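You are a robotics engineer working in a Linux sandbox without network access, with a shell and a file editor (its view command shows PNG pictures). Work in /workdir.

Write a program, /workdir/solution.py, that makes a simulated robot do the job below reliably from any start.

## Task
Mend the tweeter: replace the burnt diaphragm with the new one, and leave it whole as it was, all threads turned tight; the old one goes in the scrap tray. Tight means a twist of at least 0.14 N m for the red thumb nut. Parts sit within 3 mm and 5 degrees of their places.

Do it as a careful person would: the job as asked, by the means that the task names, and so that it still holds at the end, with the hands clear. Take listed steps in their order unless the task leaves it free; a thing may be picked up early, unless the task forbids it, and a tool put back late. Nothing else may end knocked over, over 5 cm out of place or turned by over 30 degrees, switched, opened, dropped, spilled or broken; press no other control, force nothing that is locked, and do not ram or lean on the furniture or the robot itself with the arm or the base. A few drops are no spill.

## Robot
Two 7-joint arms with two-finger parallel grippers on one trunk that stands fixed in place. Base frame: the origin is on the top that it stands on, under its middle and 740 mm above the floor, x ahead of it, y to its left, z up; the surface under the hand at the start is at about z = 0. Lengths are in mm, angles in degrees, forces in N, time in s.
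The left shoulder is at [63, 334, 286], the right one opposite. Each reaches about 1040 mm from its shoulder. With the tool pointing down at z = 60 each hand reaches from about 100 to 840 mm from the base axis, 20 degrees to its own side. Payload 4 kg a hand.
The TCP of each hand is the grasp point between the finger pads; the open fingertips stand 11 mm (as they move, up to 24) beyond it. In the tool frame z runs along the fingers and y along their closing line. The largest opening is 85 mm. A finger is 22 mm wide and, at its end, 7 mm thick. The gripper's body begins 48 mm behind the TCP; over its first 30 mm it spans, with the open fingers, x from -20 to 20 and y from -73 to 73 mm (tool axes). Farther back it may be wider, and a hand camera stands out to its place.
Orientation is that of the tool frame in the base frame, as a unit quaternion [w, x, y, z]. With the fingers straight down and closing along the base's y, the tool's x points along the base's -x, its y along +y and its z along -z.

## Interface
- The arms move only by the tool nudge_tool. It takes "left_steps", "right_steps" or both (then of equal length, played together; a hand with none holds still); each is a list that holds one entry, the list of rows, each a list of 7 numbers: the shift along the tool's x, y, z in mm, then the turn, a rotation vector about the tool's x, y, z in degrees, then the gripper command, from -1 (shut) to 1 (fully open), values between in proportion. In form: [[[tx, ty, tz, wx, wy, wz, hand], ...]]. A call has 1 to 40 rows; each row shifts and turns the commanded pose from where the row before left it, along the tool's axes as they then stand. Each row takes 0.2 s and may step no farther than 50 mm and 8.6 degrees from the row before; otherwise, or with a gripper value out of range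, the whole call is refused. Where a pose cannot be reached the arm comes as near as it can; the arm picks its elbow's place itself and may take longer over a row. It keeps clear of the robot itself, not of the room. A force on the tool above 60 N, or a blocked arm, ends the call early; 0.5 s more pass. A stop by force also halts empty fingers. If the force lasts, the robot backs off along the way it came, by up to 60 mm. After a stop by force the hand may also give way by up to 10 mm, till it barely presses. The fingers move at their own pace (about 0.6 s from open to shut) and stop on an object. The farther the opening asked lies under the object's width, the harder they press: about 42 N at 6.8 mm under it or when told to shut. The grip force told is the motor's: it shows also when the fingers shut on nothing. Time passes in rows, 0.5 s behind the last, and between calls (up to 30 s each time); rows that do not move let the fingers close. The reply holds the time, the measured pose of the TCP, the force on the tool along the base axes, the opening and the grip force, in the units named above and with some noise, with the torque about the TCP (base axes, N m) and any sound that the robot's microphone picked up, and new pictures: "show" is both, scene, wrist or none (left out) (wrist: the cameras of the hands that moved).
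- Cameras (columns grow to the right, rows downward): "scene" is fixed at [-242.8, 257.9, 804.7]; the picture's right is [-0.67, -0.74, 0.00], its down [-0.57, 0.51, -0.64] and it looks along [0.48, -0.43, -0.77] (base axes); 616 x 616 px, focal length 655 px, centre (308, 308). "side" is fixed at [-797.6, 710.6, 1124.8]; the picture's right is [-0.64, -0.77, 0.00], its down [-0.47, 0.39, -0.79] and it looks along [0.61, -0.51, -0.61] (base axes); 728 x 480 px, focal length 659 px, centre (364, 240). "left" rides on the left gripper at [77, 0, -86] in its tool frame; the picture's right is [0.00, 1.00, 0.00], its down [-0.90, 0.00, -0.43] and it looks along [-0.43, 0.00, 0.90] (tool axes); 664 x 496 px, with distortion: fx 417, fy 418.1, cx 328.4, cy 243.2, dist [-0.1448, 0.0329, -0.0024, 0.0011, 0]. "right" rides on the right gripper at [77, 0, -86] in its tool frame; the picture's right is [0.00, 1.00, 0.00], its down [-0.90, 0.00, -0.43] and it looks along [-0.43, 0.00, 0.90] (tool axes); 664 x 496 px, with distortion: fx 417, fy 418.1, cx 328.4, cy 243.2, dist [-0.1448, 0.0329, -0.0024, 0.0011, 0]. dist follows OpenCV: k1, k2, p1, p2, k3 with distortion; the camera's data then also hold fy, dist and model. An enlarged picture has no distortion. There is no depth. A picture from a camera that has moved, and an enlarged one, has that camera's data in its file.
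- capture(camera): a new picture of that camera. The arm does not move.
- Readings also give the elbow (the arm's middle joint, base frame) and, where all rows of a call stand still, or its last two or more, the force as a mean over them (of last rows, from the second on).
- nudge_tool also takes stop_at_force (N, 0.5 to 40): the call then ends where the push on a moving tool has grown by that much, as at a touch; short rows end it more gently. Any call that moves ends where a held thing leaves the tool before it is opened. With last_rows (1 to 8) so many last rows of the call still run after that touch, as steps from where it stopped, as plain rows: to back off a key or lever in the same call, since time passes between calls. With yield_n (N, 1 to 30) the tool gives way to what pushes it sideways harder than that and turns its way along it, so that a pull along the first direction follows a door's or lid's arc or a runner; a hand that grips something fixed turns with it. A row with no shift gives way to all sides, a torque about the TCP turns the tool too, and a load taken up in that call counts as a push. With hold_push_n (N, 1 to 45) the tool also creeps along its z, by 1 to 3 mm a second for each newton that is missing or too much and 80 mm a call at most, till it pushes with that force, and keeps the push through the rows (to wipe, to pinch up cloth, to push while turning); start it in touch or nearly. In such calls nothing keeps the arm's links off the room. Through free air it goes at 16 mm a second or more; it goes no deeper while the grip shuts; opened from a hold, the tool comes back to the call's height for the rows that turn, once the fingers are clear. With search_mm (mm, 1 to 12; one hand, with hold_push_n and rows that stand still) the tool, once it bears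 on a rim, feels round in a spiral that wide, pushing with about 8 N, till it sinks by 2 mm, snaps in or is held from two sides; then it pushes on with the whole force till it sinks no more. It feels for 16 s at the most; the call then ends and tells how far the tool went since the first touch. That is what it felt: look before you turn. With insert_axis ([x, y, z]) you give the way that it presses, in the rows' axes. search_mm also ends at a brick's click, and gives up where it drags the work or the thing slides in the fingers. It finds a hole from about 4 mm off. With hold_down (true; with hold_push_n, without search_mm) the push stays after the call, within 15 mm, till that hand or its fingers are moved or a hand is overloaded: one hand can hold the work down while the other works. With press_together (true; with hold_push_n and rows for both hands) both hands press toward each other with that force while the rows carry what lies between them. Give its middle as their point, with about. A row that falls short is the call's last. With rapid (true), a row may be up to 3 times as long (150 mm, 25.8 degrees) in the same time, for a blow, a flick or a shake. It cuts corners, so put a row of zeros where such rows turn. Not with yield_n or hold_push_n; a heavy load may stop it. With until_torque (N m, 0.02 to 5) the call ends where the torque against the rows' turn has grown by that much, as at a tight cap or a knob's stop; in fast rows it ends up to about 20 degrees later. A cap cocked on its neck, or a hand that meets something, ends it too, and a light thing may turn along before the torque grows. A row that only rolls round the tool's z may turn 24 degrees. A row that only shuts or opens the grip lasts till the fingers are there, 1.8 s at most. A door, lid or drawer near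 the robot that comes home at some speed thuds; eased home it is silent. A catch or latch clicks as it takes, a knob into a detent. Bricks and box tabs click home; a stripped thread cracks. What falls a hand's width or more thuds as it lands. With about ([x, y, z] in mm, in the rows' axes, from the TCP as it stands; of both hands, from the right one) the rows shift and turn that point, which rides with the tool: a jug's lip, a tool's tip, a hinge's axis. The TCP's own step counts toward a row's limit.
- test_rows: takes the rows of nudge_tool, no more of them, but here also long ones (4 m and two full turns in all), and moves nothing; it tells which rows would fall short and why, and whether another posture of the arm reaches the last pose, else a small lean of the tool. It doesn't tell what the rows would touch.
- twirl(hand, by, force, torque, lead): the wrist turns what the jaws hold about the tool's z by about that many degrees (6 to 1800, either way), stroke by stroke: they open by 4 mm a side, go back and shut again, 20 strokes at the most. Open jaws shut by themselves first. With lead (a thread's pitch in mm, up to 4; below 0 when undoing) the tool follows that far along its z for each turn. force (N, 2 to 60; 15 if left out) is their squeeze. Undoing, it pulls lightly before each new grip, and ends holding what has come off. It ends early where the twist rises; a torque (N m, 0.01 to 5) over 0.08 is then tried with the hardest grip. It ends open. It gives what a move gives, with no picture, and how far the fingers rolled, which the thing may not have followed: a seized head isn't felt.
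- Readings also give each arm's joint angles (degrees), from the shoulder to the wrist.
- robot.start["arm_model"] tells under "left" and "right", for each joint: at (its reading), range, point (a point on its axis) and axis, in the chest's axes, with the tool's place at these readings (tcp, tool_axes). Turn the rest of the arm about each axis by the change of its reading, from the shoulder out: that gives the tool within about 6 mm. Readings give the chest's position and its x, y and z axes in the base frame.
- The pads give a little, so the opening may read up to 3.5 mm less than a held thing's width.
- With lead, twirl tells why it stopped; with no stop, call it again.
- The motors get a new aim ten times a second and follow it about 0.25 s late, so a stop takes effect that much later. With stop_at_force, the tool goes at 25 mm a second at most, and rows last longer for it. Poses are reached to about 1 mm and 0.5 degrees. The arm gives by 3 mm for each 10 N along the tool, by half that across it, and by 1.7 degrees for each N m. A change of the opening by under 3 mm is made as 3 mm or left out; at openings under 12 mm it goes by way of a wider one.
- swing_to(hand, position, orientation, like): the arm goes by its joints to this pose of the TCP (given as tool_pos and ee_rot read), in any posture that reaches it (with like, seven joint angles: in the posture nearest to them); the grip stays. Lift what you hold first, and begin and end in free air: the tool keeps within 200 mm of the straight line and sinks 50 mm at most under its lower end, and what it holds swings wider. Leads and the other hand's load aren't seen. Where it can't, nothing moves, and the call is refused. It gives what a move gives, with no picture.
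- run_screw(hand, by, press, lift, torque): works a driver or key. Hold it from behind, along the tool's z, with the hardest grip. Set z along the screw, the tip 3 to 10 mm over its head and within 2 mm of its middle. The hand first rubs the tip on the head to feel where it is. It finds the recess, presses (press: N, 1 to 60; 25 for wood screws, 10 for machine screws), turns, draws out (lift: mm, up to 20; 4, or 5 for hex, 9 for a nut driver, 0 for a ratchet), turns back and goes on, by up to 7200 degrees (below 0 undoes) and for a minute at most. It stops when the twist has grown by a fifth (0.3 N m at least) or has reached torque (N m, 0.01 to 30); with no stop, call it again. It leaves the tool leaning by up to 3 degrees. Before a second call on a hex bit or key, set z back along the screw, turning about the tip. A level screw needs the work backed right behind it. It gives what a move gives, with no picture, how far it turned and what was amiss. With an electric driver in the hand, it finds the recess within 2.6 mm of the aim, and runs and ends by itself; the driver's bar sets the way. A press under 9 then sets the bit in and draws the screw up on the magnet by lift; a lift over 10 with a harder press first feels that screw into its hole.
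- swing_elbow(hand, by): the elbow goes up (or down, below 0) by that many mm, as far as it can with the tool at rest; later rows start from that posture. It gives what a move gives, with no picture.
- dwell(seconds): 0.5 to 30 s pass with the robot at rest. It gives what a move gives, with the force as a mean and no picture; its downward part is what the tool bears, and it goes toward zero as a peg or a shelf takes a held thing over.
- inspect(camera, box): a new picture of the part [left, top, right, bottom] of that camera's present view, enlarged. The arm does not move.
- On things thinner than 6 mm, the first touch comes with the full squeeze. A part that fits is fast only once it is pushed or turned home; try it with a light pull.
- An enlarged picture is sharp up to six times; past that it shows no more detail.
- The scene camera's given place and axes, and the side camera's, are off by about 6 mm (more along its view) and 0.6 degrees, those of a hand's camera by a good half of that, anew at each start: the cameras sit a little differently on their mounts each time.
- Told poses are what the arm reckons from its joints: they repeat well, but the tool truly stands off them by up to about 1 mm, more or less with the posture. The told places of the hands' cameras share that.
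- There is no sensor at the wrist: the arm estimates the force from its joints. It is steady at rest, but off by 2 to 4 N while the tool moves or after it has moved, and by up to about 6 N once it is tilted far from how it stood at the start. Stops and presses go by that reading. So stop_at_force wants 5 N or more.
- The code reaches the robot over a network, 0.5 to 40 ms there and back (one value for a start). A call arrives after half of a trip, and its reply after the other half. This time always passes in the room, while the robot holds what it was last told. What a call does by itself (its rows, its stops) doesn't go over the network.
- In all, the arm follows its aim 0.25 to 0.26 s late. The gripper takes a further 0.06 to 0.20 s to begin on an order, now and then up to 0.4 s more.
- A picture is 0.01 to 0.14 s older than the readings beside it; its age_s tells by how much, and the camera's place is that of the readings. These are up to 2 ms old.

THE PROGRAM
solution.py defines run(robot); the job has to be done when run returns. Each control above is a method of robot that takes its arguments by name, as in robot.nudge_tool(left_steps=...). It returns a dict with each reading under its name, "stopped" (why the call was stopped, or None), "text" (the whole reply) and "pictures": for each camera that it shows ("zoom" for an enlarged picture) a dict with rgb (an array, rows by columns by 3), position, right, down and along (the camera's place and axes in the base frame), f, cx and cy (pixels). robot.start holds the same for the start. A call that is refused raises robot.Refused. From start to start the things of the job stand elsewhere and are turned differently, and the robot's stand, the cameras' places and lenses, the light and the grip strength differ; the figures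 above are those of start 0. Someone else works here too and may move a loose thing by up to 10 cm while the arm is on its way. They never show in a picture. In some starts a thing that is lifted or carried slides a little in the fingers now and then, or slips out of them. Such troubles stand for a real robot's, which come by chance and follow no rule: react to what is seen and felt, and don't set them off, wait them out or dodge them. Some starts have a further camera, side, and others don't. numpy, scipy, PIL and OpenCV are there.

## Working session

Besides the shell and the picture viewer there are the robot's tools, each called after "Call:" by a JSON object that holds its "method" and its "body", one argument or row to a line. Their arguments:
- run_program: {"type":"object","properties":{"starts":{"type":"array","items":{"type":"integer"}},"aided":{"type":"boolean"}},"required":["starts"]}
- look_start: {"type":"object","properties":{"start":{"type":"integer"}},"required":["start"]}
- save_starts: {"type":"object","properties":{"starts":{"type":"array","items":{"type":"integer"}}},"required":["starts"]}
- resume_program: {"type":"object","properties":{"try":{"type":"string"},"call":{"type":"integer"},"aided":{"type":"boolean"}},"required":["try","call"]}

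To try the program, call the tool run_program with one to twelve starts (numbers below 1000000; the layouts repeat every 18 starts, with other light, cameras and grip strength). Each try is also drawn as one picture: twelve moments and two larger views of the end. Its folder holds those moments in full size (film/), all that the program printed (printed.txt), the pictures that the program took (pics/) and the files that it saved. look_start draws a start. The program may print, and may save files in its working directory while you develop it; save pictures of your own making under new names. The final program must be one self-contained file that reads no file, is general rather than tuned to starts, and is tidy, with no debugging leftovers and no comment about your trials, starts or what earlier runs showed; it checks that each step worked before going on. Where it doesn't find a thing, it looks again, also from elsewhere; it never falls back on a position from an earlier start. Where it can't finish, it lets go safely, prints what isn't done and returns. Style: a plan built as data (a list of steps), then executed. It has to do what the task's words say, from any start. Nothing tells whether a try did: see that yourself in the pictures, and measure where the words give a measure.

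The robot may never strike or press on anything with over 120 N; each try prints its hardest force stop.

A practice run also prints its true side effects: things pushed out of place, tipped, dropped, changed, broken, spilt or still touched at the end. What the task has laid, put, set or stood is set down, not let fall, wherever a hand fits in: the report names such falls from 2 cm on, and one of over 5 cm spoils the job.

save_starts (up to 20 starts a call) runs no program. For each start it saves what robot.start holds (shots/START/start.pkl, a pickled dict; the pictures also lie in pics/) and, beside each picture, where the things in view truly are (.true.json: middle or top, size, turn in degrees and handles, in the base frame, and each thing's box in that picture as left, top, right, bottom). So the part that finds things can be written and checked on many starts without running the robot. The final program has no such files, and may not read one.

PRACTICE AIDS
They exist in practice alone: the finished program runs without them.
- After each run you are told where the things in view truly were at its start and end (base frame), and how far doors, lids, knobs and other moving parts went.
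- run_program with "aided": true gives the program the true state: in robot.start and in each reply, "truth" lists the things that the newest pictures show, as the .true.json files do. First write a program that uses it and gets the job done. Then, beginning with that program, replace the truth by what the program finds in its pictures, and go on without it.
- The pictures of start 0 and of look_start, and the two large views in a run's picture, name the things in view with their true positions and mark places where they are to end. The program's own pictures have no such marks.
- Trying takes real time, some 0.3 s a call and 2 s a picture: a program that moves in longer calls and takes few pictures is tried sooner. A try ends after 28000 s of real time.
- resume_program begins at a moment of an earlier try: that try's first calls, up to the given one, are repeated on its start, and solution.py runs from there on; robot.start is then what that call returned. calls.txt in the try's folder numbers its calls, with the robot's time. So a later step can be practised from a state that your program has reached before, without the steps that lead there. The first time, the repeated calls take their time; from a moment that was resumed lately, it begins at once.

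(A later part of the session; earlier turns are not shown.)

```bash
cd /workdir; cat -n src/g_job.py | head -270
```

```text
     1	
     2	
     3	# ---------------------------------------------------------------- moving, looking, picking and placing
     4	
     5	HOVER = 45.0
     6	FAR_VIEW, NEAR_VIEW = 440.0, 185.0
     7	LEAST_LEAN, MOST_LEAN = -32.0, 66.0
     8	THREAD = 6.0 * 360  # the turn that takes a nut from its seat to the end of its stud; the pitch is 1 mm
     9	
    10	
    11	class Worker:
    12	    """The robot's basic skills. One arm works at a time while the other is parked."""
    13	
    14	    def __init__(self, robot):
    15	        self.robot = robot
    16	        self.arms = [Arm(robot, "left"), Arm(robot, "right")]
    17	        self.arm = self.main = None
    18	        self.bench = Bench([arm.shoulder for arm in self.arms])
    19	        self.parts = self.bench.parts
    20	        self.swapped = False
    21	
    22	    def arm_for(self, point):
    23	        return min(self.arms, key=lambda arm: abs(np.linalg.norm((point - arm.shoulder)[:2]) - 430))
    24	
    25	    def other(self, arm):
    26	        return self.arms[arm is self.arms[0]]
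    27	
    28	    def arm_to_take(self, point):
    29	        """The main arm, unless the point is too far for it or too close by the other arm."""
    30	        own, others = (np.linalg.norm((point - arm.shoulder)[:2]) for arm in (self.main, self.other(self.main)))
    31	        suits = own < others or (own < 790 and others > 170)
    32	        return self.main if suits != self.swapped else self.other(self.main)
    33	
    34	    def use(self, arm, point):
    35	        """Park the other arm, turned farther aside if the work lies close by it."""
    36	        if arm is not self.arm:
    37	            idle = self.other(arm)
    38	            aside = 60 if np.linalg.norm((point - idle.shoulder)[:2]) < 380 else 25
    39	            for each, azimuth, z in ((idle, -idle.sign * aside, 450), (arm, arm.sign * 25, 380)):
    40	                each.opening = WIDEST
    41	                goal = pose((*(each.shoulder + 300 * heading(azimuth))[:2], z), tool_axes(azimuth))
    42	                if each is self.arm:
    43	                    self.travel(pose((*(each.shoulder + 330 * heading(each.sign * 25))[:2], 345), tool_axes(each.sign * 25)))
    44	                each.rise(max(0.0, 345 - each.aim[2, 3]))
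    45	                each.swing_to(goal)
    46	            self.arm = arm
    47	            if self.main and not arm.calibrated:
    48	                whole = all(part.seated for part in self.parts.values() if part.shape is NUT)
    49	                self.calibrate_on(self.bench.tweeter, NUT_PAIR if whole else self.bench.assembly())
    50	
    51	    def calibrate_on(self, place, shape):
    52	        """Look at the tweeter from several sides, which tells its place and the camera's true mounting."""
    53	        arm, sightings = self.arm, []
    54	        for twists in (None, (0,), (100, 80, 60), (-100, -80, -60)):
    55	            top = apply(place, UP * shape.height)
    56	            try:
    57	                if twists:
    58	                    self.face(top, NEAR_VIEW, twists)
    59	                else:
    60	                    self.overview(top)
    61	            except OutOfReach:
    62	                continue
    63	            view = arm.zoom(top, 76)
    64	            shifts = layered(grid(11, 1), unit(view.eye - top), np.arange(-12, 13, 4))
    65	            place = sweep(shape, place, [view], shifts, range(-8, 9, 2) if not sightings else (-1, 0, 1))
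    66	            place, match = refine(shape, place, [view], (5, 5, 8, 0.5, 0.5, 3))
    67	            sightings.append((view, place))
    68	            arm.fix, place, miss = calibrate(sightings)
    69	            if match < 0.5 or miss > 6:
    70	                arm.fix = np.zeros(6)
    71	                return False
    72	            if not self.main:
    73	                self.bench.put_tweeter(place)
    74	            self.bench.add(arm.look())
    75	        arm.calibrated = len(sightings) > 2
    76	        return arm.calibrated
    77	
    78	    def ranked(self, options, opening, hover=0.0, but=()):
    79	        """The tool poses of the (pose, cost) options, the handiest first, by reach and by room for the hand."""
    80	        arm, crowding, points = self.arm, self.bench.crowding(but), hand_points(opening)
    81	        costs = []
    82	        for tool, own in options:
    83	            twist, strain = abs(arm.twist(tool)), max(arm.strain(tool), arm.strain(shifted(tool, UP * hover)))
    84	            costs.append(own + 4 * strain + 0.06 * twist + 2 * max(0.0, twist - 125) + crowding(apply(tool, points)))
    85	        return [options[k][0] for k in np.argsort(costs) if costs[k] < min(costs) + 100]
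    86	
    87	    def route(self, goal, *beyond):
    88	        """Poses that lead to the goal, no higher than it takes to clear what stands on the way; None if there are none."""
    89	        arm = self.arm
    90	        points, heights = arm.body(), self.bench.heights()
    91	        fingers = points[:, 2] > -50
    92	        floor = np.maximum(grown(heights, 15) + 10, HOVER - 3)
    93	        for bow in (0, 50, 110):
    94	            path, lifts = arm.path(goal, bow), []
    95	            for tool in path:
    96	                world = apply(tool, points)
    97	                needed = np.where(fingers, floor[cell_of(world)], heights[cell_of(world)]) - world[:, 2]
    98	                lifts.append(max(0.0, min(needed.max(), TALLEST + 50 - tool[2, 3])))
    99	            lifts = [max(lifts[max(k - 1, 0):k + 2]) for k in range(len(lifts))]
   100	            poses = [shifted(tool, UP * lift) for tool, lift in zip(path, lifts)]
   101	            poses = poses[0 if lifts[0] else 1:] + ([goal] if lifts[-1] else [])
   102	            if arm.reaches(*poses, *beyond):
   103	                return poses
   104	        return None
   105	
   106	    def approach(self, options, opening, hover=0.0, but=()):
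   107	        """Go to hover over the handiest option that the arm can get to, and return its tool pose."""
   108	        tools = self.ranked(options, opening, hover, but)
   109	        for rank in (0, 1, 2, 3, 5, 7, 10, 14, 20, 28, 40):
   110	            route = rank < len(tools) and self.route(shifted(tools[rank], UP * hover), tools[rank])
   111	            if route:
   112	                self.arm.move(*route)
   113	                return tools[rank]
   114	        raise OutOfReach(f"the {self.arm.side} arm finds no way there")
   115	
   116	    def travel(self, goal):
   117	        self.approach([(goal, 0)], self.arm.opening)
   118	
   119	    def face(self, point, distance, twists=range(-120, 121, 20), lean=0.0, first=None):
   120	        """Aim the hand's camera at the point from that far, and from another side than the first view."""
   121	        arm, options = self.arm, []
   122	        outward = arm.outward(point)
   123	        for twist in twists:
   124	            for slant in (0, 12, -12, 24, -24):
   125	                axes = tool_axes(outward + twist, lean, turn(heading(outward - 90) * slant) @ UP)
   126	                tool = pose(point - axes @ apply(arm.mount, distance * unit(np.array([0, -0.08, 1]))), axes)
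   127	                parallax = 90 if first is None else between(first.eye - point, (tool @ arm.mount)[:3, 3] - point)
   128	                options.append((tool, 0.4 * abs(slant) + 2 * max(0.0, 32 - parallax)))
   129	        if not arm.held:
   130	            arm.opening = WIDEST
   131	        self.approach(options, arm.opening)
   132	
   133	    def overview(self, point):
   134	        self.face(np.array([*point[:2], 0.0]), FAR_VIEW, lean=25)
   135	        view = self.arm.look()
   136	        self.bench.add(view)
   137	        return view
   138	
   139	    def two_views(self, point, radius):
   140	        """Close pictures of the point from two sides."""
   141	        self.face(point, NEAR_VIEW)
   142	        first = self.arm.zoom(point, radius)
   143	        self.face(point, NEAR_VIEW, first=first)
   144	        return [first, self.arm.zoom(point, radius)]
   145	
   146	    def fixed_views(self):
   147	        cameras = [name for name in ("scene", "side") if name in self.robot.start["pictures"]]
   148	        pictures = [self.robot.capture(camera=name)["pictures"][name] for name in cameras]
   149	        return [View(picture, gains=white_balance(picture)) for picture in pictures]
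   150	
   151	    def search(self, spot, radius, hint):
   152	        """Yield the poses that spot sees: first from over the hint, then where the fixed cameras point, then all round."""
   153	        def lookouts():
   154	            if hint is not None:
   155	                yield hint
   156	            sightings = [sighting for view in self.fixed_views() for sighting in spot(view)]
   157	            yield from (place[:3, 3] for _, place in sorted(sightings, key=remoteness)[:3])
   158	            middle = self.arm.aim[:3, 3] if hint is None else hint
   159	            yield from (middle + reach * heading(angle) for reach in (120, 300) for angle in range(0, 360, 60))
   160	
   161	        def remoteness(sighting):
   162	            score, place = sighting
   163	            return -score + (0 if hint is None else 0.002 * min(apart(place, pose(hint)), 200))
   164	
   165	        bench, tried = self.bench, []
   166	        for point in lookouts():
   167	            if point[0] < 80 or not 150 < np.linalg.norm((point - self.arm.shoulder)[:2]) < 900:
   168	                continue
   169	            try:
   170	                view = self.overview(point)
   171	            except OutOfReach:
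   172	                continue
   173	            bulk = distance_in(~(bench.bare | bench.low))
   174	            for _, place in sorted(spot(view), key=lambda sighting: remoteness(sighting) + 0.01 * max(
   175	                    0, bulk[cell_of(sighting[1][:3, 3])] - radius - 12)):
   176	                cell = cell_of(place[:3, 3])
   177	                if bulk[cell] < 75 and not bench.robot[cell] and sum(apart(place, other) < 15 for other in tried) < 2:
   178	                    tried.append(place)
   179	                    yield place
   180	
   181	    def find_tweeter_again(self):
   182	        bench, shape, old = self.bench, self.bench.assembly(), self.bench.tweeter
   183	        self.use(self.main, old[:3, 3])
   184	        for place in self.search(spot_magnet, MAGNET.radius, old[:3, 3]):
   185	            bench.put_tweeter(upright(*place[:2, 3], 0, yaw_of(old)))
   186	            views = self.two_views(apply(place, UP * PLATE), 85)
   187	            place = sweep(shape, bench.tweeter, views, grid(14, 0.8))
   188	            place = sweep(shape, place, views, grid(1.6, 0.8), np.arange(-180, 180, 1.5))
   189	            place, match = refine(shape, place, views, (3, 3, 0.5, 0, 0, 3))
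   190	            bench.put_tweeter(place if match > 0.42 else old)
   191	            if match > 0.42:
   192	                return
   193	            bench.tweeter_lost = True
   194	        bench.tweeter_lost = False
   195	        raise Trouble("the tweeter is nowhere to be seen")
   196	
   197	    def find_tray(self, hint=None):
   198	        for place in self.search(spot_tray, TRAY_SIZE[1] / 2, hint):
   199	            self.bench.tray = place
   200	            return
   201	        raise Trouble("the scrap tray is nowhere to be seen")
   202	
   203	    def spotter(self, part):
   204	        """A function that spots the part in a view, and no like part that is known to lie elsewhere."""
   205	        twins = [other.pose for other in self.parts.values() if other is not part and other.shape is part.shape
   206	                 and not other.lost]
   207	
   208	        def spot(view):
   209	            sightings = spot_part(view, part.shape, 0) + [
   210	                sighting for sighting in spot_part(view, part.shape, PLATE + 10)
   211	                if apart(sighting[1], self.bench.tweeter) < MAGNET.radius + 10]
   212	            sights = [(twin[:3, 3], view.project(apply(twin, UP * 8))) for twin in twins]
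   213	            return [(score, place) for score, place in sightings if all(
   214	                np.linalg.norm(view.project(apply(place, UP * 8)) - pixel) > 12 * view.scale(at) for at, pixel in sights)]
   215	        return spot
   216	
   217	    def examine(self, part, near):
   218	        """Work out from two sides how the part lies near that point, if it does."""
   219	        bench, seat = self.bench, self.bench.seat_of(part)
   220	        point = np.array([*near[:2], min(bench.heights([part])[cell_of(near)], 80) + 8])
   221	        views = self.two_views(point, part.shape.radius + 38)
   222	        place, match = fit_lying(part.shape, point, seat, views, bench.solids(but=[part]))
   223	        if match < 0.85 * part.match:
   224	            return False
   225	        highest, steepest = (8, 15) if part.shape is NUT else (2, 4)
   226	        part.seated = apart(place, seat) < 3.5 and -2 < place[2, 3] - seat[2, 3] < highest and tilt(place) < steepest
   227	        part.pose, part.lost = place, False
   228	        if part.seated or tilt(place) < 4:
   229	            part.pose = levelled(place, 0 if part.heights.min() < 2 else place[2, 3])
   230	        return True
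   231	
   232	    def find(self, part):
   233	        """Look for the part, first where it was last known to be."""
   234	        bench, hint = self.bench, None if part.pose is None else part.middle
   235	        if bench.tweeter_lost:
   236	            self.find_tweeter_again()
   237	        spotted = (place[:3, 3] for place in self.search(self.spotter(part), part.shape.radius, hint))
   238	        for point in itertools.chain(() if hint is None else (hint,), spotted):
   239	            guess = within(point, part.shape.radius + 15) & ~bench.low
   240	            bench.low |= guess
   241	            try:
   242	                self.use(self.arm_to_take(point), point)
   243	                if self.examine(part, point):
   244	                    return
   245	            except OutOfReach:
   246	                pass
   247	            bench.low &= ~guess
   248	        raise OutOfReach(f"the {part.name} is nowhere to be seen")
   249	
   250	    def measure(self, part, reach=9.0):
   251	        """Fit the part where it is believed to lie, from where the hand is. Returns its pose, or None."""
   252	        view = self.arm.zoom(part.middle, part.shape.radius + reach + 6)
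   253	        others = self.bench.solids(but=[part])
   254	        place = sweep(part.shape, part.pose, [view], grid(reach, 0.6), (0,) if part.shape.round else range(-6, 7, 2), others)
   255	        place, match = refine(part.shape, place, [view], (3, 3, 0.1, 0.1, 0.1, 3), others=others)
   256	        return place if match >= part.match else None
   257	
   258	    def grasps(self, part):
   259	        """The (tool pose, cost) options for taking the part as it lies."""
   260	        axis, slant = part.pose[:3, 2], tilt(part.pose)
   261	        outward, yaw = self.arm.outward(part.middle), yaw_of(part.pose)
   262	        azimuths, leans, up = outward + np.arange(-135, 136, 15), (0, 8, -8, 16, -16, 24, -24, 32), UP
   263	        low = apply(part.pose, UP * part.grip_height)
   264	        if slant < 45:
   265	            up = axis
   266	            if not part.shape.round:
   267	                azimuths = (yaw + 90, yaw - 90)
   268	            elif part.seated:
   269	                azimuths = (outward,) if part.shape is NUT else (yaw, yaw + 180)
   270	        else:
```

```bash
cd /workdir; cat -n src/g_job.py | tail -n +271
```

```text
   271	            low = np.array([*part.middle[:2], max(part.heights.min() + 2.5, part.middle[2] - 12)])
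   272	            if slant < 160:
   273	                azimuths = (bearing(axis), bearing(axis) + 180)
   274	            leans = (LEAST_LEAN, -24, -16, -8, 0, 8, 16)
   275	        options = []
   276	        for azimuth in azimuths:
   277	            for lean in (0,) if part.seated else leans:
   278	                axes = tool_axes(azimuth, lean, up)
   279	                pad = low + up * 11 * (math.cos(math.radians(lean)) + abs(math.sin(math.radians(lean))))
   280	                tool = pose(pad - axes[:, 2] * (fingertip(part.width) - 11), axes)
   281	                held_lean = math.degrees(math.atan2(axis @ axes[:, 0], -axis @ axes[:, 2]))
   282	                beyond = max(0.0, held_lean - MOST_LEAN, LEAST_LEAN - held_lean)
   283	                options.append((tool, 1.5 * (abs(lean) if slant < 45 else beyond)))
   284	        return options
   285	
   286	    def reach_for(self, part):
   287	        """Bring the open fingers round the part, after a last look at it."""
   288	        bench, opening = self.bench, part.width + (12 if part.shape is NUT else 16)
   289	        for _ in range(5):
   290	            if bench.tweeter_lost:
   291	                self.find_tweeter_again()
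   292	            if part.lost:
   293	                self.find(part)
   294	            self.use(self.main if part.seated else self.arm_to_take(part.middle), part.middle)
   295	            arm = self.arm
   296	            arm.opening = opening
   297	            tool = self.approach(self.grasps(part), opening, HOVER, but=[part])
   298	            place = self.measure(part)
   299	            if place is not None and (part.seated or apart(place, part.pose) < 7):
   300	                break
   301	            self.doubt(part)
   302	        else:
   303	            raise Trouble(f"the {part.name} can't be made out")
   304	        if part.seated:
   305	            spin = 0 if part.shape.round else wrap(yaw_of(place) - yaw_of(bench.tweeter), 180)
   306	            bench.put_tweeter(shifted(bench.tweeter @ upright(0, 0, 0, spin), place[:3, 3] - part.pose[:3, 3]))
   307	        part.pose = place
   308	        tool = min((option for option, _ in self.grasps(part)), key=lambda option: np.linalg.norm((option - tool)[:3, :3]))
   309	        if arm.move(shifted(tool, UP * 7), step=5, touch=8) or arm.steer(tool, step=3.5, touch=8):
   310	            if arm.pose[2, 3] > tool[2, 3] + 2.5:
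   311	                self.doubt(part)
   312	                raise Trouble(f"the fingers met something on their way to the {part.name}")
   313	        return tool
   314	
   315	    def doubt(self, part):
   316	        """Note that the part has to be looked for, or at first the tweeter that it should sit on."""
   317	        part.doubted = part.seated and not part.doubted
   318	        self.bench.tweeter_lost |= part.doubted
   319	        part.seated, part.lost = part.doubted, not part.doubted
   320	
   321	    def close_on(self, part, squeeze=7.0):
   322	        self.arm.set_jaws(part.width - squeeze)
   323	        if not part.width - 3.5 < self.arm.gap < part.width + 2.5:
   324	            self.doubt(part)
   325	            raise Trouble(f"the jaws did not close on the {part.name}")
   326	
   327	    def hold(self, part):
   328	        """Note that the part now goes with the hand; the jaws have centred and squared it."""
   329	        arm = self.arm
   330	        grip = inverse(arm.pose) @ part.pose
   331	        middle = apply(grip, UP * part.shape.height / 2) * (1, 0, 1)
   332	        axis = unit(grip[:3, 2] * (1, 0, 1))
   333	        axes = turn(np.degrees(np.cross(grip[:3, 2], axis))) @ grip[:3, :3]
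   334	        arm.held, arm.grip = part, pose(middle - axis * part.shape.height / 2, axes)
   335	        part.seated = False
   336	
   337	    def pulls_free(self):
   338	        """Pull lightly on the gripped nut, and tell whether it follows."""
   339	        arm = self.arm
   340	        start, height = arm.aim, arm.pose[2, 3]
   341	        arm.move(pose((*start[:2, 3], height + 4), start[:3, :3]))
   342	        free = arm.pose[2, 3] > height + 1.5
   343	        if not free:
   344	            arm.move(start)
   345	        return free
   346	
   347	    def stroke_ends(self, tool):
   348	        """The least and the most twist of the wrist at that pose over a nut."""
   349	        ends = -self.arm.free_roll(tool, 1), self.arm.free_roll(tool, -1)
   350	        if ends[1] - ends[0] < 60:
   351	            raise Trouble("the wrist has no room to turn the nut")
   352	        return ends
   353	
   354	    def regrip(self, nut, twist):
   355	        self.arm.set_jaws(nut.width + 8)
   356	        self.arm.roll(self.arm.twist(self.arm.aim) - twist)
   357	        self.close_on(nut)
   358	
   359	    def wind_off(self, nut, tool):
   360	        """Undo the nut stroke by stroke, and end with it between the fingers."""
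   361	        arm = self.arm
   362	        arm.move(tool)
   363	        least, most = self.stroke_ends(tool)
   364	        self.close_on(nut, squeeze=nut.width)
   365	        turned = 360 * (nut.pose[2, 3] - NUT_SEAT)
   366	        while turned < 2 * THREAD:
   367	            angle = most - arm.twist(arm.aim)
   368	            if turned < THREAD:
   369	                angle = min(angle, THREAD + 90 - turned)
   370	            rise = np.clip(THREAD - turned, 0, angle) / 360
   371	            arm.roll(-angle, rise)
   372	            turned += angle
   373	            nut.pose = shifted(nut.pose, UP * rise)
   374	            height = arm.pose[2, 3]
   375	            if turned > THREAD - 250 and self.pulls_free():
   376	                nut.pose = shifted(nut.pose, UP * (arm.pose[2, 3] - height))
   377	                return
   378	            self.regrip(nut, least)
   379	        raise Trouble(f"the {nut.name} doesn't come off")
   380	
   381	    def pick(self, part):
   382	        tool = self.reach_for(part)
   383	        if part.seated and part.shape is NUT:
   384	            self.wind_off(part, tool)
   385	        else:
   386	            self.close_on(part)
   387	        rise = part.engagement + 6 if part.seated else 10
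   388	        self.hold(part)
   389	        self.arm.rise(rise, step=8)
   390	
   391	    def check_grip(self):
   392	        """See how the part now lies between the fingers."""
   393	        arm, part = self.arm, self.arm.held
   394	        place, match = fit_held(part.shape, part.pose, arm.zoom(part.middle, part.shape.radius + 10), arm.pose[:3, :3])
   395	        if match < 0.85 * part.match:
   396	            raise Trouble(f"the {part.name} can't be made out between the fingers")
   397	        arm.grip, part.pose = inverse(arm.pose) @ place, place
   398	
   399	    def lower(self, tool, beyond=4.0):
   400	        """Sink straight down to that pose and on till something bears. Returns how far above the pose that was."""
   401	        arm = self.arm
   402	        if not arm.move(shifted(arm.aim, UP * (tool[2, 3] - beyond - arm.pose[2, 3])), step=2, touch=5):
   403	            return -math.inf
   404	        return arm.pose[2, 3] - tool[2, 3]
   405	
   406	    def let_go(self):
   407	        arm, part = self.arm, self.arm.held
   408	        arm.held = None
   409	        arm.set_jaws(part.width + 12)
   410	        arm.rise(HOVER, step=15)
   411	        return part
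   412	
   413	    def set_down(self, options, support):
   414	        """Lower the held part by the handiest of the options, and let go once it rests."""
   415	        arm, part = self.arm, self.arm.held
   416	        tool = self.approach(options, part.width + 12, HOVER - 2, but=[part])
   417	        touched = arm.move(shifted(tool, UP * 8), step=5, touch=6)
   418	        early = arm.pose[2, 3] - tool[2, 3] if touched else self.lower(tool, beyond=9)
   419	        if not -8 < early < 12:
   420	            self.bench.bare[within(part.middle, part.shape.radius)] = False
   421	            arm.rise(HOVER)
   422	            raise Trouble(f"the {part.name} found no rest there")
   423	        self.let_go()
   424	        self.swapped = False
   425	        place = None
   426	        if tilt(part.pose) < 20 and abs(early) < 3:
   427	            part.pose = levelled(part.pose, support)
   428	            place = self.measure(part, reach=14)
   429	        part.pose, part.lost = part.pose if place is None else place, place is None
   430	
   431	    def set_aside(self):
   432	        """Put the held part on a bare spot, upright or as near to that as the wrist allows."""
   433	        arm, part = self.arm, self.arm.held
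   434	        wanted = arm.held_lean()
   435	        lean = next((float(np.clip(angle, LEAST_LEAN, MOST_LEAN)) for angle, slack in (
   436	            (wanted, 28), (wanted - math.copysign(90, wanted), 6), (wrap(wanted + 180), 30))
   437	            if LEAST_LEAN - slack <= angle <= MOST_LEAN + slack), 0.0)
   438	        room = 70 if abs(wanted) > 45 else part.shape.radius + (20 if part.shape is NUT else 14)
   439	        spots = [spot for spot in self.bench.free_spots(room, but=[part])
   440	                 if all(290 < np.linalg.norm(spot - each.shoulder[:2]) < 640 for each in (arm, self.main))]
   441	        if not spots:
   442	            self.overview(self.bench.tweeter[:3, 3])
   443	            raise Trouble(f"no room to put the {part.name} down")
   444	        points = [np.array([*spot, 0]) for spot in spots[:40:4]]
   445	        self.set_down([(arm.carrying(point, tool_axes(arm.outward(point) + twist, lean)), 0.3 * rank)
   446	                       for rank, point in enumerate(points) for twist in range(-120, 121, 20)], 0)
   447	
   448	    def recover(self, trouble):
   449	        """After trouble: put down what is held, open the fingers and draw back."""
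   450	        arm = self.arm
   451	        if arm is None:
   452	            return
   453	        self.swapped ^= isinstance(trouble, OutOfReach) and not arm.held
   454	        for _ in range(4):
   455	            try:
   456	                if arm.held:
   457	                    arm.rise(max(0.0, min(arm.held.engagement, 100 - arm.held.pose[2, 3])), step=8)
   458	                    self.set_aside()
   459	                else:
   460	                    arm.set_jaws(max(arm.opening, arm.gap + 10))
   461	                    arm.rise(max(0.0, min(HOVER, 160 - arm.aim[2, 3])), step=15)
   462	                return
   463	            except Trouble as further:
   464	                print(f"  {further}")
```

```bash
cd /workdir; cat -n src/h_steps.py; cat src/z_dev.py; cat w/drop.py; cat w/build; cat w/ed.py; cat w/lg
```

```text
     1	
     2	
     3	# ---------------------------------------------------------------- the steps of the repair
     4	
     5	TIGHT = 0.28  # N m, twice the least that counts as tight
     6	
     7	
     8	class Repair(Worker):
     9	    """The steps. Each may be run again after trouble, and goes on from how things then stand."""
    10	
    11	    def find_tweeter(self):
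    12	        sightings = [sighting for view in self.fixed_views() for sighting in spot_tweeter(view)]
    13	        hint = max(sightings, key=lambda sighting: sighting[0])[1][:3, 3] if sightings else None
    14	        ahead = np.array([350.0, 0, 0])
    15	        self.use(self.arm_for(ahead if hint is None else hint), ahead if hint is None else hint)
    16	        for place in self.search(spot_tweeter, MAGNET.radius, hint):
    17	            self.use(self.arm_for(place[:3, 3]), place[:3, 3])
    18	            if self.calibrate_on(place, NUT_PAIR):
    19	                self.main = self.arm
    20	                return
    21	        raise Trouble("the tweeter is nowhere to be seen")
    22	
    23	    def bring_near(self, name):
    24	        """Find the part, and hand it on by way of the table if only the other arm can take it."""
    25	        part = self.parts[name]
    26	        if part.lost:
    27	            self.find(part)
    28	        if self.arm_to_take(part.middle) is not self.main:
    29	            self.pick(part)
    30	            self.set_aside()
    31	
    32	    def take_off(self, name):
    33	        """End with the part on the table, out of the way of the work on the tweeter."""
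    34	        part = self.parts[name]
    35	        for _ in range(4):
    36	            if part.lost:
    37	                self.find(part)
    38	            if apart(part.pose, self.bench.tweeter) > MAGNET.radius and part.heights.max() < 50:
    39	                return
    40	            self.pick(part)
    41	            self.set_aside()
    42	        raise Trouble(f"the {name} is still on the tweeter")
    43	
    44	    def in_tray(self, part):
    45	        return self.bench.tray_edge()[cell_of(part.middle)] < -20 and part.middle[2] < TRAY_SIZE[2] + 5
    46	
    47	    def scrap(self, name):
    48	        part, bench = self.parts[name], self.bench
    49	        if part.lost:
    50	            self.find(part)
    51	            self.find_tray(bench.tray[:3, 3])
    52	        if self.in_tray(part):
    53	            return
    54	        self.pick(part)
    55	        arm = self.arm
    56	        for _ in range(3):
    57	            outward, level = arm.outward(bench.tray[:3, 3]), wrap(arm.held_lean(), 180)
    58	            options = [(arm.carrying(apply(bench.tray, (x, y, 4)), tool_axes(outward + twist, lean)),
    59	                        min(abs(lean - level), 40) + 0.3 * math.hypot(x, y))
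    60	                       for x in (-24, -12, 0, 12, 24) for y in (-12, 0, 12) for twist in range(-90, 91, 15)
    61	                       for lean in range(-24, 17, 8)]
    62	            tool = self.approach(options, part.width + 12, 95, but=[part])
    63	            sightings = spot_tray(arm.look())
    64	            if not sightings:
    65	                self.set_aside()
    66	                self.find_tray(bench.tray[:3, 3])
    67	                raise Trouble("the scrap tray had been moved")
    68	            moved = apart(bench.tray, sightings[0][1]) > 9 or abs(wrap(yaw_of(inverse(bench.tray) @ sightings[0][1]), 180)) > 12
    69	            if not moved:
    70	                break
    71	            bench.tray = sightings[0][1]
    72	        self.set_down([(tool, 0)], 4)
    73	        if part.lost:
    74	            self.find(part)
    75	        if not self.in_tray(part):
    76	            raise Trouble(f"the {name} is not in the tray")
    77	
    78	    def pick_upright(self, part):
    79	        """End with the part held level in the main hand, by way of the table if it lies awkwardly."""
    80	        for _ in range(6):
    81	            self.pick(part)
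    82	            if self.arm is self.main and abs(self.arm.held_lean()) < 5:
    83	                return
    84	            self.set_aside()
    85	        raise Trouble(f"the {part.name} won't stand upright")
    86	
    87	    def line_up(self, part, azimuth, z):
    88	        """Look past the held part at what it goes onto. Returns the tool's pose for the part's underside at z there."""
    89	        arm, bench = self.arm, self.bench
    90	
    91	        def goal():
    92	            askew = 0 if part.shape.round else yaw_of(bench.tweeter) - yaw_of(pose(axes=arm.level_axes(azimuth)) @ arm.grip)
    93	            return arm.carrying(np.array([*bench.seat_of(part)[:2, 3], z]), arm.level_axes(azimuth + wrap(askew, 180)))
    94	
    95	        back, rise = {NUT: (4, 30), COVER: (60, 72)}.get(part.shape, (48, 48))
    96	        self.travel(shifted(goal(), UP * rise - back * heading(azimuth)))
    97	        self.check_grip()
    98	        if between(arm.grip[:3, 2], -UP) > 10:
    99	            raise Trouble(f"the {part.name} has turned between the fingers")
   100	        view = arm.zoom(apply(bench.seat_of(part), UP * 5), {NUT: 22, COVER: 66}.get(part.shape, 42))
   101	        others, spin = [(part.shape, part.pose)], 0 if part.shape.round else 3
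   102	        place = sweep(part.mate, bench.tweeter, [view], grid(8, 0.5), np.arange(-2 * spin, 2 * spin + 1), others)
   103	        place, match = refine(part.mate, place, [view], (3, 3, 0.1, 0, 0, spin), others=others)
   104	        if match < 0.45:
   105	            bench.tweeter_lost = True
   106	            raise Trouble(f"the seat of the {part.name} is not where it was")
   107	        bench.put_tweeter(place)
   108	        return goal()
   109	
   110	    def land(self, tool, engagement):
   111	        """Come down on that pose in short steps, each aimed anew. Returns how far above it the part bears."""
   112	        self.arm.move(pose((*tool[:2, 3], self.arm.aim[2, 3]), tool[:3, :3]))
   113	        for above in (12, 7.5, 4.5, 2):
   114	            if self.arm.steer(shifted(tool, UP * (engagement + above)), step=4, touch=6):
   115	                return self.arm.pose[2, 3] - tool[2, 3]
   116	        return self.lower(tool)
   117	
   118	    def put_on(self, name):
   119	        part = self.parts[name]
   120	        if not part.seated:
   121	            self.pick_upright(part)
   122	            arm, seat = self.arm, self.bench.seat_of(part)
   123	            options = []
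   124	            for side in (0, 180):
   125	                tool = arm.carrying(seat[:3, 3], tool_axes(yaw_of(seat) + side + (0 if part.shape.round else 90)))
   126	                reversed_ = not part.shape.round and (tool @ arm.grip)[:3, 0] @ seat[:3, 0] < 0
   127	                options.append((tool, 15 * reversed_))
   128	            azimuth = azimuth_of(self.approach(options, part.width + 12, 75, but=[part]))
   129	            for miss in ((0, 0), (1, 0), (-1, 0), (0, 1), (0, -1)):
   130	                tool = self.line_up(part, azimuth, part.seat[1])
   131	                if abs(self.land(tool @ pose((*miss, 0)), part.engagement)) < 2.8:
   132	                    break
   133	                arm.move(shifted(arm.aim, UP * (tool[2, 3] + part.engagement + 8 - arm.aim[2, 3])), step=8)
   134	            else:
   135	                raise Trouble(f"the {name} doesn't go into its seat")
   136	            self.let_go()
   137	        self.check_seated(part)
   138	
   139	    def check_seated(self, part):
   140	        seat, others = self.bench.seat_of(part), self.bench.solids(but=[part])
   141	        views = self.two_views(apply(seat, UP * part.shape.height), part.shape.radius + 8)
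   142	        place = sweep(part.shape, seat, views, layered(grid(3, 0.6), UP, np.arange(-1, 7)), others=others)
   143	        place, match = refine(part.shape, place, views, (3, 3, 3, 5, 5, 0 if part.shape.round else 3), others=others)
   144	        sunk = apart(place, seat) < 2.4 and abs(place[2, 3] - seat[2, 3]) < 1.8 and tilt(place) < 3.5
   145	        if sunk and match > 0.85 * part.match:
   146	            part.pose, part.seated, part.lost = levelled(place, seat[2, 3]), True, False
   147	            return
   148	        part.pose, part.seated, part.lost = place, False, True
   149	        raise Trouble(f"the {part.name} is not down in its seat")
   150	
   151	    def start_thread(self, nut):
   152	        """Set the nut on its stud and turn it till the thread holds. Returns the ends of the wrist's stroke."""
   153	        self.pick_upright(nut)
   154	        arm = self.arm
   155	        top = np.array([*self.bench.seat_of(nut)[:2, 3], NUT_SEAT + THREAD / 360])
   156	        tool = arm.carrying(top, tool_axes(arm.outward(top)))
   157	        self.travel(shifted(tool, UP * 30))
   158	        least, most = self.stroke_ends(tool)
   159	        for miss in ((0, 0), (0.9, 0), (-0.9, 0), (0, 0.9), (0, -0.9)):
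   160	            tool = self.line_up(nut, arm.outward(top) + most, top[2])
   161	            early = self.land(tool @ pose((*miss, 0)), 2)
   162	            if abs(early) < 3.5:
   163	                stud = upright(*nut.pose[:2, 3])
   164	                start = pose((*arm.aim[:2, 3], tool[2, 3] - 1), arm.aim[:3, :3])
   165	                arm.move(*(stud @ upright(0, 0, -angle / 360, -angle) @ inverse(stud) @ start
   166	                           for angle in np.linspace(0, most - least, math.ceil((most - least) / 7.9) + 1)))
   167	                if not self.pulls_free():
   168	                    arm.held = None
   169	                    nut.seated = True
   170	                    nut.pose = shifted(self.bench.seat_of(nut), UP * (THREAD - (most - least)) / 360)
   171	                    return least, most
   172	            arm.rise(14, step=8)
   173	        raise Trouble(f"the {nut.name} doesn't catch on its thread")
   174	
   175	    def screw_on(self, name):
   176	        nut = self.parts[name]
   177	        least, most = self.start_thread(nut)
   178	        arm = self.arm
   179	        arm.set_jaws(nut.width + 8)
   180	        tool, _ = self.grasps(nut)[0]
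   181	        arm.move(pose(tool[:3, 3], tool_axes(azimuth_of(arm.aim))))
   182	        while nut.pose[2, 3] > NUT_SEAT + 0.25:
   183	            angle = min(most - least, 360 * (nut.pose[2, 3] - NUT_SEAT - 0.2))
   184	            self.regrip(nut, max(least + angle, min(most, angle + 60)))
   185	            arm.roll(angle, -angle / 360)
   186	            nut.pose = shifted(nut.pose, -UP * angle / 360)
   187	        stops = 0
   188	        for _ in range(5):
   189	            reply = arm.twirl(by=400, force=20, torque=TIGHT, lead=1)
   190	            stops = stops + 1 if "torque asked for" in reply["text"] else 0
   191	            if stops == 2:
   192	                break
   193	            arm.move(shifted(arm.aim, UP * max(0.0, tool[2, 3] - THREAD / 360 - arm.aim[2, 3])))
   194	        else:
   195	            raise Trouble(f"the {name} doesn't come tight")
   196	        arm.opening = nut.width + 12
   197	        arm.rise(HOVER, step=15)
   198	        self.check_seated(nut)
   199	
   200	    def check_scrap(self, name):
   201	        part = self.parts[name]
   202	        self.find_tray(self.bench.tray[:3, 3])
   203	        if not any(self.bench.tray_edge()[cell_of(place[:3, 3])] < -20 for _, place in spot_part(self.arm.look(), part.shape, 4)):
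   204	            part.lost = True
   205	            self.scrap(name)
   206	
   207	    def draw_back(self):
   208	        self.overview(self.bench.tweeter[:3, 3])
   209	
   210	
   211	Step = namedtuple("Step", "title action arguments")
   212	
   213	PLAN = [
   214	    Step("find the tweeter", Repair.find_tweeter, ()),
   215	    Step("find the scrap tray", Repair.find_tray, ()),
   216	    Step("have the new diaphragm within reach", Repair.bring_near, ("new diaphragm",)),
   217	    Step("take off the first nut", Repair.take_off, ("first nut",)),
   218	    Step("take off the second nut", Repair.take_off, ("second nut",)),
   219	    Step("take off the cover", Repair.take_off, ("cover",)),
   220	    Step("take off the clamp ring", Repair.take_off, ("clamp ring",)),
   221	    Step("put the burnt diaphragm in the scrap tray", Repair.scrap, ("burnt diaphragm",)),
   222	    Step("seat the new diaphragm", Repair.put_on, ("new diaphragm",)),
   223	    Step("put the clamp ring back", Repair.put_on, ("clamp ring",)),
   224	    Step("put the cover back", Repair.put_on, ("cover",)),
   225	    Step("screw the first nut tight", Repair.screw_on, ("first nut",)),
   226	    Step("screw the second nut tight", Repair.screw_on, ("second nut",)),
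   227	    Step("see that the burnt diaphragm is still in the tray", Repair.check_scrap, ("burnt diaphragm",)),
   228	    Step("draw the hand back", Repair.draw_back, ()),
   229	]
   230	ATTEMPTS = 6
   231	
   232	
   233	def carry_out(repair, step):
   234	    for _ in range(ATTEMPTS):
   235	        try:
   236	            if repair.arm and repair.arm.held:
   237	                raise Trouble(f"the {repair.arm.held.name} is still in the hand")
   238	            step.action(repair, *step.arguments)
   239	            return True
   240	        except Trouble as trouble:
   241	            print(f"  {trouble}")
   242	            repair.recover(trouble)
   243	    return False
   244	
   245	
   246	def run(robot):
   247	    repair = Repair(robot)
   248	    for number, step in enumerate(PLAN):
   249	        print(f"{number + 1}. {step.title}")
   250	        if not carry_out(repair, step):
   251	            print("Not done: " + "; ".join(left.title for left in PLAN[number:]) + ".")
   252	            return
   253	    print("The tweeter is mended.")


# ================================================================ DEV ONLY
import time as _time, traceback as _tb, sys as _sys, builtins as _b
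np.set_printoptions(precision=1, suppress=True, linewidth=220)
_LOG = open("log.txt", "w", buffering=1)
_S = {"t": 0.0, "truth": {}, "n": 0, "brief": [], "pic": 0}
def _log(*a): _b.print("%6.1f #%d" % (_S["t"], _S["n"]), *a, file=_LOG)
def print(*a):
    _log("**", *a); _S["brief"].append("%.0f " % _S["t"] + " ".join(map(str, a)))
def _p(m): return "None" if m is None else "%s yaw %.1f tilt %.1f" % (m[:3, 3].round(2).tolist(), yaw_of(m), tilt(m))
def _true(*names):
    for k, v in _S["truth"].items():
        if any(n in k for n in names):
            for t in v: _log("      TRUE", k, t.get("centre", t.get("top")), t.get("yaw"), t.get("tilt"), t.get("foot_top_z"))
class _Spy:
    def __init__(s, robot): s.r = robot; s.start = robot.start; s.Refused = robot.Refused
    def __getattr__(s, name):
        def f(**k):
            _S["n"] += 1
            o = getattr(s.r, name)(**k)
            _S["t"] = o.get("time", _S["t"])
            d = {}
            for t in o.get("truth") or (): d.setdefault(t["name"], []).append(t)
            _S["truth"].update(d)
            h = k.get("hand") or ("left" if "left_steps" in k else "right" if "right_steps" in k else None)
            x = [l[:150] for l in o["text"].split("\n") if not l.startswith(("left_", "right_", "chest", "time", "stops so")) and "allow a turn" not in l and "row's line" not in l]
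            if h and name != "test_rows":
                q = o[h + "_joint angles"]; rows = k.get(h + "_steps", [[]])[0]
                _log("   ", name[:5], h[0], len(rows), o[h + "_tool_pos"], "F", o[h + "_wrist_force"], "g", o[h + "_finger_gap"], o[h + "_grip_force"], "q", [round(a) for a in q], "TOUCH" if "row's line" in (o["stopped"] or "") else "", x or "")
            elif name == "test_rows" and "short" in o["text"]: _log("    test", o["text"][:160])
            elif o.get("pictures"): _log("    pic", name, k)
            return o
        return f
def _wrap(owner, name, before=None, after=None):
    g = globals(); f = g[name] if owner is None else getattr(owner, name)
    def w(*a, **k):
        t = _time.process_time()
        if before: before(*a, **k)
        r = f(*a, **k)
        if after: after(r, *a, **k)
        return r
    if owner is None: g[name] = w
    else: setattr(owner, name, w)
_NAMES = {id(v): k for k, v in globals().items() if isinstance(v, Shape)}
_depth = [0]
def _ref(r, shape, *a, **k):
    if _depth[0] > 1: _depth[0] -= 1
    if _depth[0] != 1: _log("  refine", _NAMES.get(id(shape), "mate"), _p(r[0]), "match %.2f" % r[1])
_wrap(None, "refine", after=_ref)
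def _fl0(*a, **k): _depth[0] = 1
def _fl1(r, shape, middle, *a): _depth[0] = 0; _log("  lying", _NAMES.get(id(shape)), "from", middle, _p(r[0]), "match %.2f" % r[1])
_wrap(None, "fit_lying", _fl0, _fl1)
_wrap(None, "calibrate", after=lambda r, s: _log("  calib", r[0].round(2).tolist(), _p(r[1]), "miss %.1f" % r[2]))
for _n in ("spot_tweeter", "spot_tray", "spot_magnet", "spot_part"):
    _wrap(None, _n, after=lambda r, *a, _n=_n: _log("  " + _n, [("%.2f" % s, p[:3, 3].round().tolist(), round(yaw_of(p))) for s, p in r]))
_KEY = {"first nut": "nut", "second nut": "nut", "cover": "cover", "clamp ring": "ring", "burnt diaphragm": "burnt", "new diaphragm": "new"}
for _n in ("measure", "examine", "check_seated"):
    _wrap(Repair, _n, lambda s, part, *a, _n=_n, **k: _log(" >" + _n, part.name, _p(part.pose)), lambda r, s, part, *a, **k: _true(_KEY[part.name]))
for _n in ("reach_for", "find", "pick_upright"):
    _wrap(Repair, _n, lambda s, part, *a, _n=_n, **k: _log(" >" + _n, part.name))
_wrap(None, "fit_held", _fl0, lambda r, shape, *a: (_depth.__setitem__(0, 0), _log("  held", _NAMES.get(id(shape)), "match %.2f" % r[1])))
_wrap(Repair, "check_grip", lambda s: (0, _log(" >check_grip", _p(s.arm.grip @ pose(axes=DOWN)), "at", _p(s.arm.held.pose))), lambda r, s: (_depth.__setitem__(0, 0), _log("  grip", _p(s.arm.grip @ pose(axes=DOWN)), "lean %.1f" % s.arm.held_lean(), "at", _p(s.arm.held.pose)), _true(_KEY[s.arm.held.name])))
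_wrap(Repair, "recover", lambda *a: _depth.__setitem__(0, 0))
_wrap(Repair, "line_up", after=lambda r, s, part, *a: (_log("  line_up", r[:3, 3].round(2).tolist(), "az %.1f" % azimuth_of(r)), _true("magnet", _KEY[part.name])))
_wrap(Repair, "land", after=lambda r, s, *a: (print if abs(r) > 2.8 else _log)("    land %.2f" % r))
_wrap(Repair, "lower", after=lambda r, *a, **k: _log("  lower %.2f" % r))
_wrap(Repair, "pulls_free", after=lambda r, s: _log("  pull", r))
_wrap(Repair, "stroke_ends", after=lambda r, *a: _log("  ends", r))
_wrap(Repair, "set_aside", lambda s: _log(" >set_aside"))
_wrap(Repair, "approach", after=lambda g, s, *a, **k: _log("  approach", s.arm.side, g[:3, 3], "twist %.0f lean %.0f" % (s.arm.twist(g), tilt(g @ pose(axes=DOWN)))))
_wrap(Repair, "let_go", lambda s: _log("  let_go", s.arm.held.name, _p(s.arm.held.pose)))
def _map(s, name):
    h = np.maximum(s.bench.heights(), s.bench.robot)
    im = cv2.applyColorMap(np.uint8(np.clip(h, 0, 255)), cv2.COLORMAP_JET); im[(h == 0) & s.bench.bare] = (150, 180, 200); im[(h == 0) & ~s.bench.bare] = (120, 120, 120)
    cv2.imwrite(name, im[::-1, ::-1])
_run = run
def run(robot):
    t0 = _time.time(); keep = []
    _wrap(Repair, "__init__", after=lambda r, s, *a: keep.append(s))
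    _wrap(Repair, "set_aside", after=lambda r, s: _map(s, "map.png"))
    try: _run(_Spy(robot))
    except Exception: print(_tb.format_exc()[-900:])
    _b.print("\n".join(l for l in _S["brief"] if not l.split()[1].endswith(".") or l is _S["brief"][-1])[-1500:])
    _b.print("sim %.0f wall %.0f cpu %.0f calls %d" % (_S["t"], _time.time() - t0, _time.process_time(), _S["n"]))


# ---- DEV: let parts fall on purpose, to practise the recovery
_DROP = {"rng": None, "done": set(), "step": None, "p": 0.28}
_wrap(None, "carry_out", lambda r, step: _DROP.update(step=step.title))
_move = Arm.move
def _dropping(s, *goals, **k):
    if _DROP["rng"] is None: _DROP["rng"] = np.random.default_rng(int(np.asarray(s.lens["rgb"], np.int64).sum()))
    rng = _DROP["rng"]
    if s.held and not k.get("touch") and _DROP["step"] not in _DROP["done"] and np.linalg.norm((goals[-1] - s.aim)[:3, 3]) > 30 and rng.random() < _DROP["p"]:
        _DROP["done"].add(_DROP["step"])
        rows = s.rows(goals, k.get("step", 30.0)); rows = rows[:min(36, rng.integers(1, len(rows) + 1))]
        shut, wide = rows[-1][6], min(1.0, 2 * (s.held.width + 10) / WIDEST - 1)
        rows[-1][6] = wide
        rows += [[0] * 6 + [wide]] * 2 + [[0] * 6 + [shut]]
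        s.note(s.call("nudge_tool", **{f"{s.side}_steps": [rows]}))
        for row in rows: s.aim = s.aim @ pose(row[:3], turn(row[3:6]))
        part, s.held = s.held, None
        part.lost = True
        raise Trouble(f"DROPPED {part.name} at {part.middle.round().tolist()}")
    return _move(s, *goals, **k)
Arm.move = _dropping
_wrap(Repair, "examine", after=lambda r, s, part, *a: r and print("    found", part.middle.round().tolist(), "tilt %.0f" % tilt(part.pose), "seated" if part.seated else ""))
#!/bin/bash
cd /workdir
if [ "$1" = final ]; then cat src/[a-y]_*.py > solution.py; else cat src/[a-z]_*.py $1 > solution.py; fi
python3 -m py_compile solution.py && wc -l solution.py
def sub(f,a,b):
    f='/workdir/src/'+f; s=open(f).read(); assert s.count(a)==1,(f,s.count(a),a[:70]); open(f,'w').write(s.replace(a,b))
def between(f,a,z,b):
    """replace from the start of a up to (not including) z"""
    f='/workdir/src/'+f; s=open(f).read(); assert s.count(a)==1,(f,s.count(a),a[:70]); i=s.index(a); j=s.index(z,i+1) if z else len(s); open(f,'w').write(s[:i]+b+s[j:])
#!/bin/bash
# lg RUN t0 t1 [all]
awk -v a=$2 -v b=$3 '$1>=a && $1<=b' /workdir/runs/$1/log.txt | if [ -z "$4" ]; then grep -v "    nudge\|    pic\|    test"; else grep -v "    pic"; fi | sed 's/  */ /g; s/, /,/g; s/ q \[[^]]*\]//' | cut -c1-${W:-170}
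```

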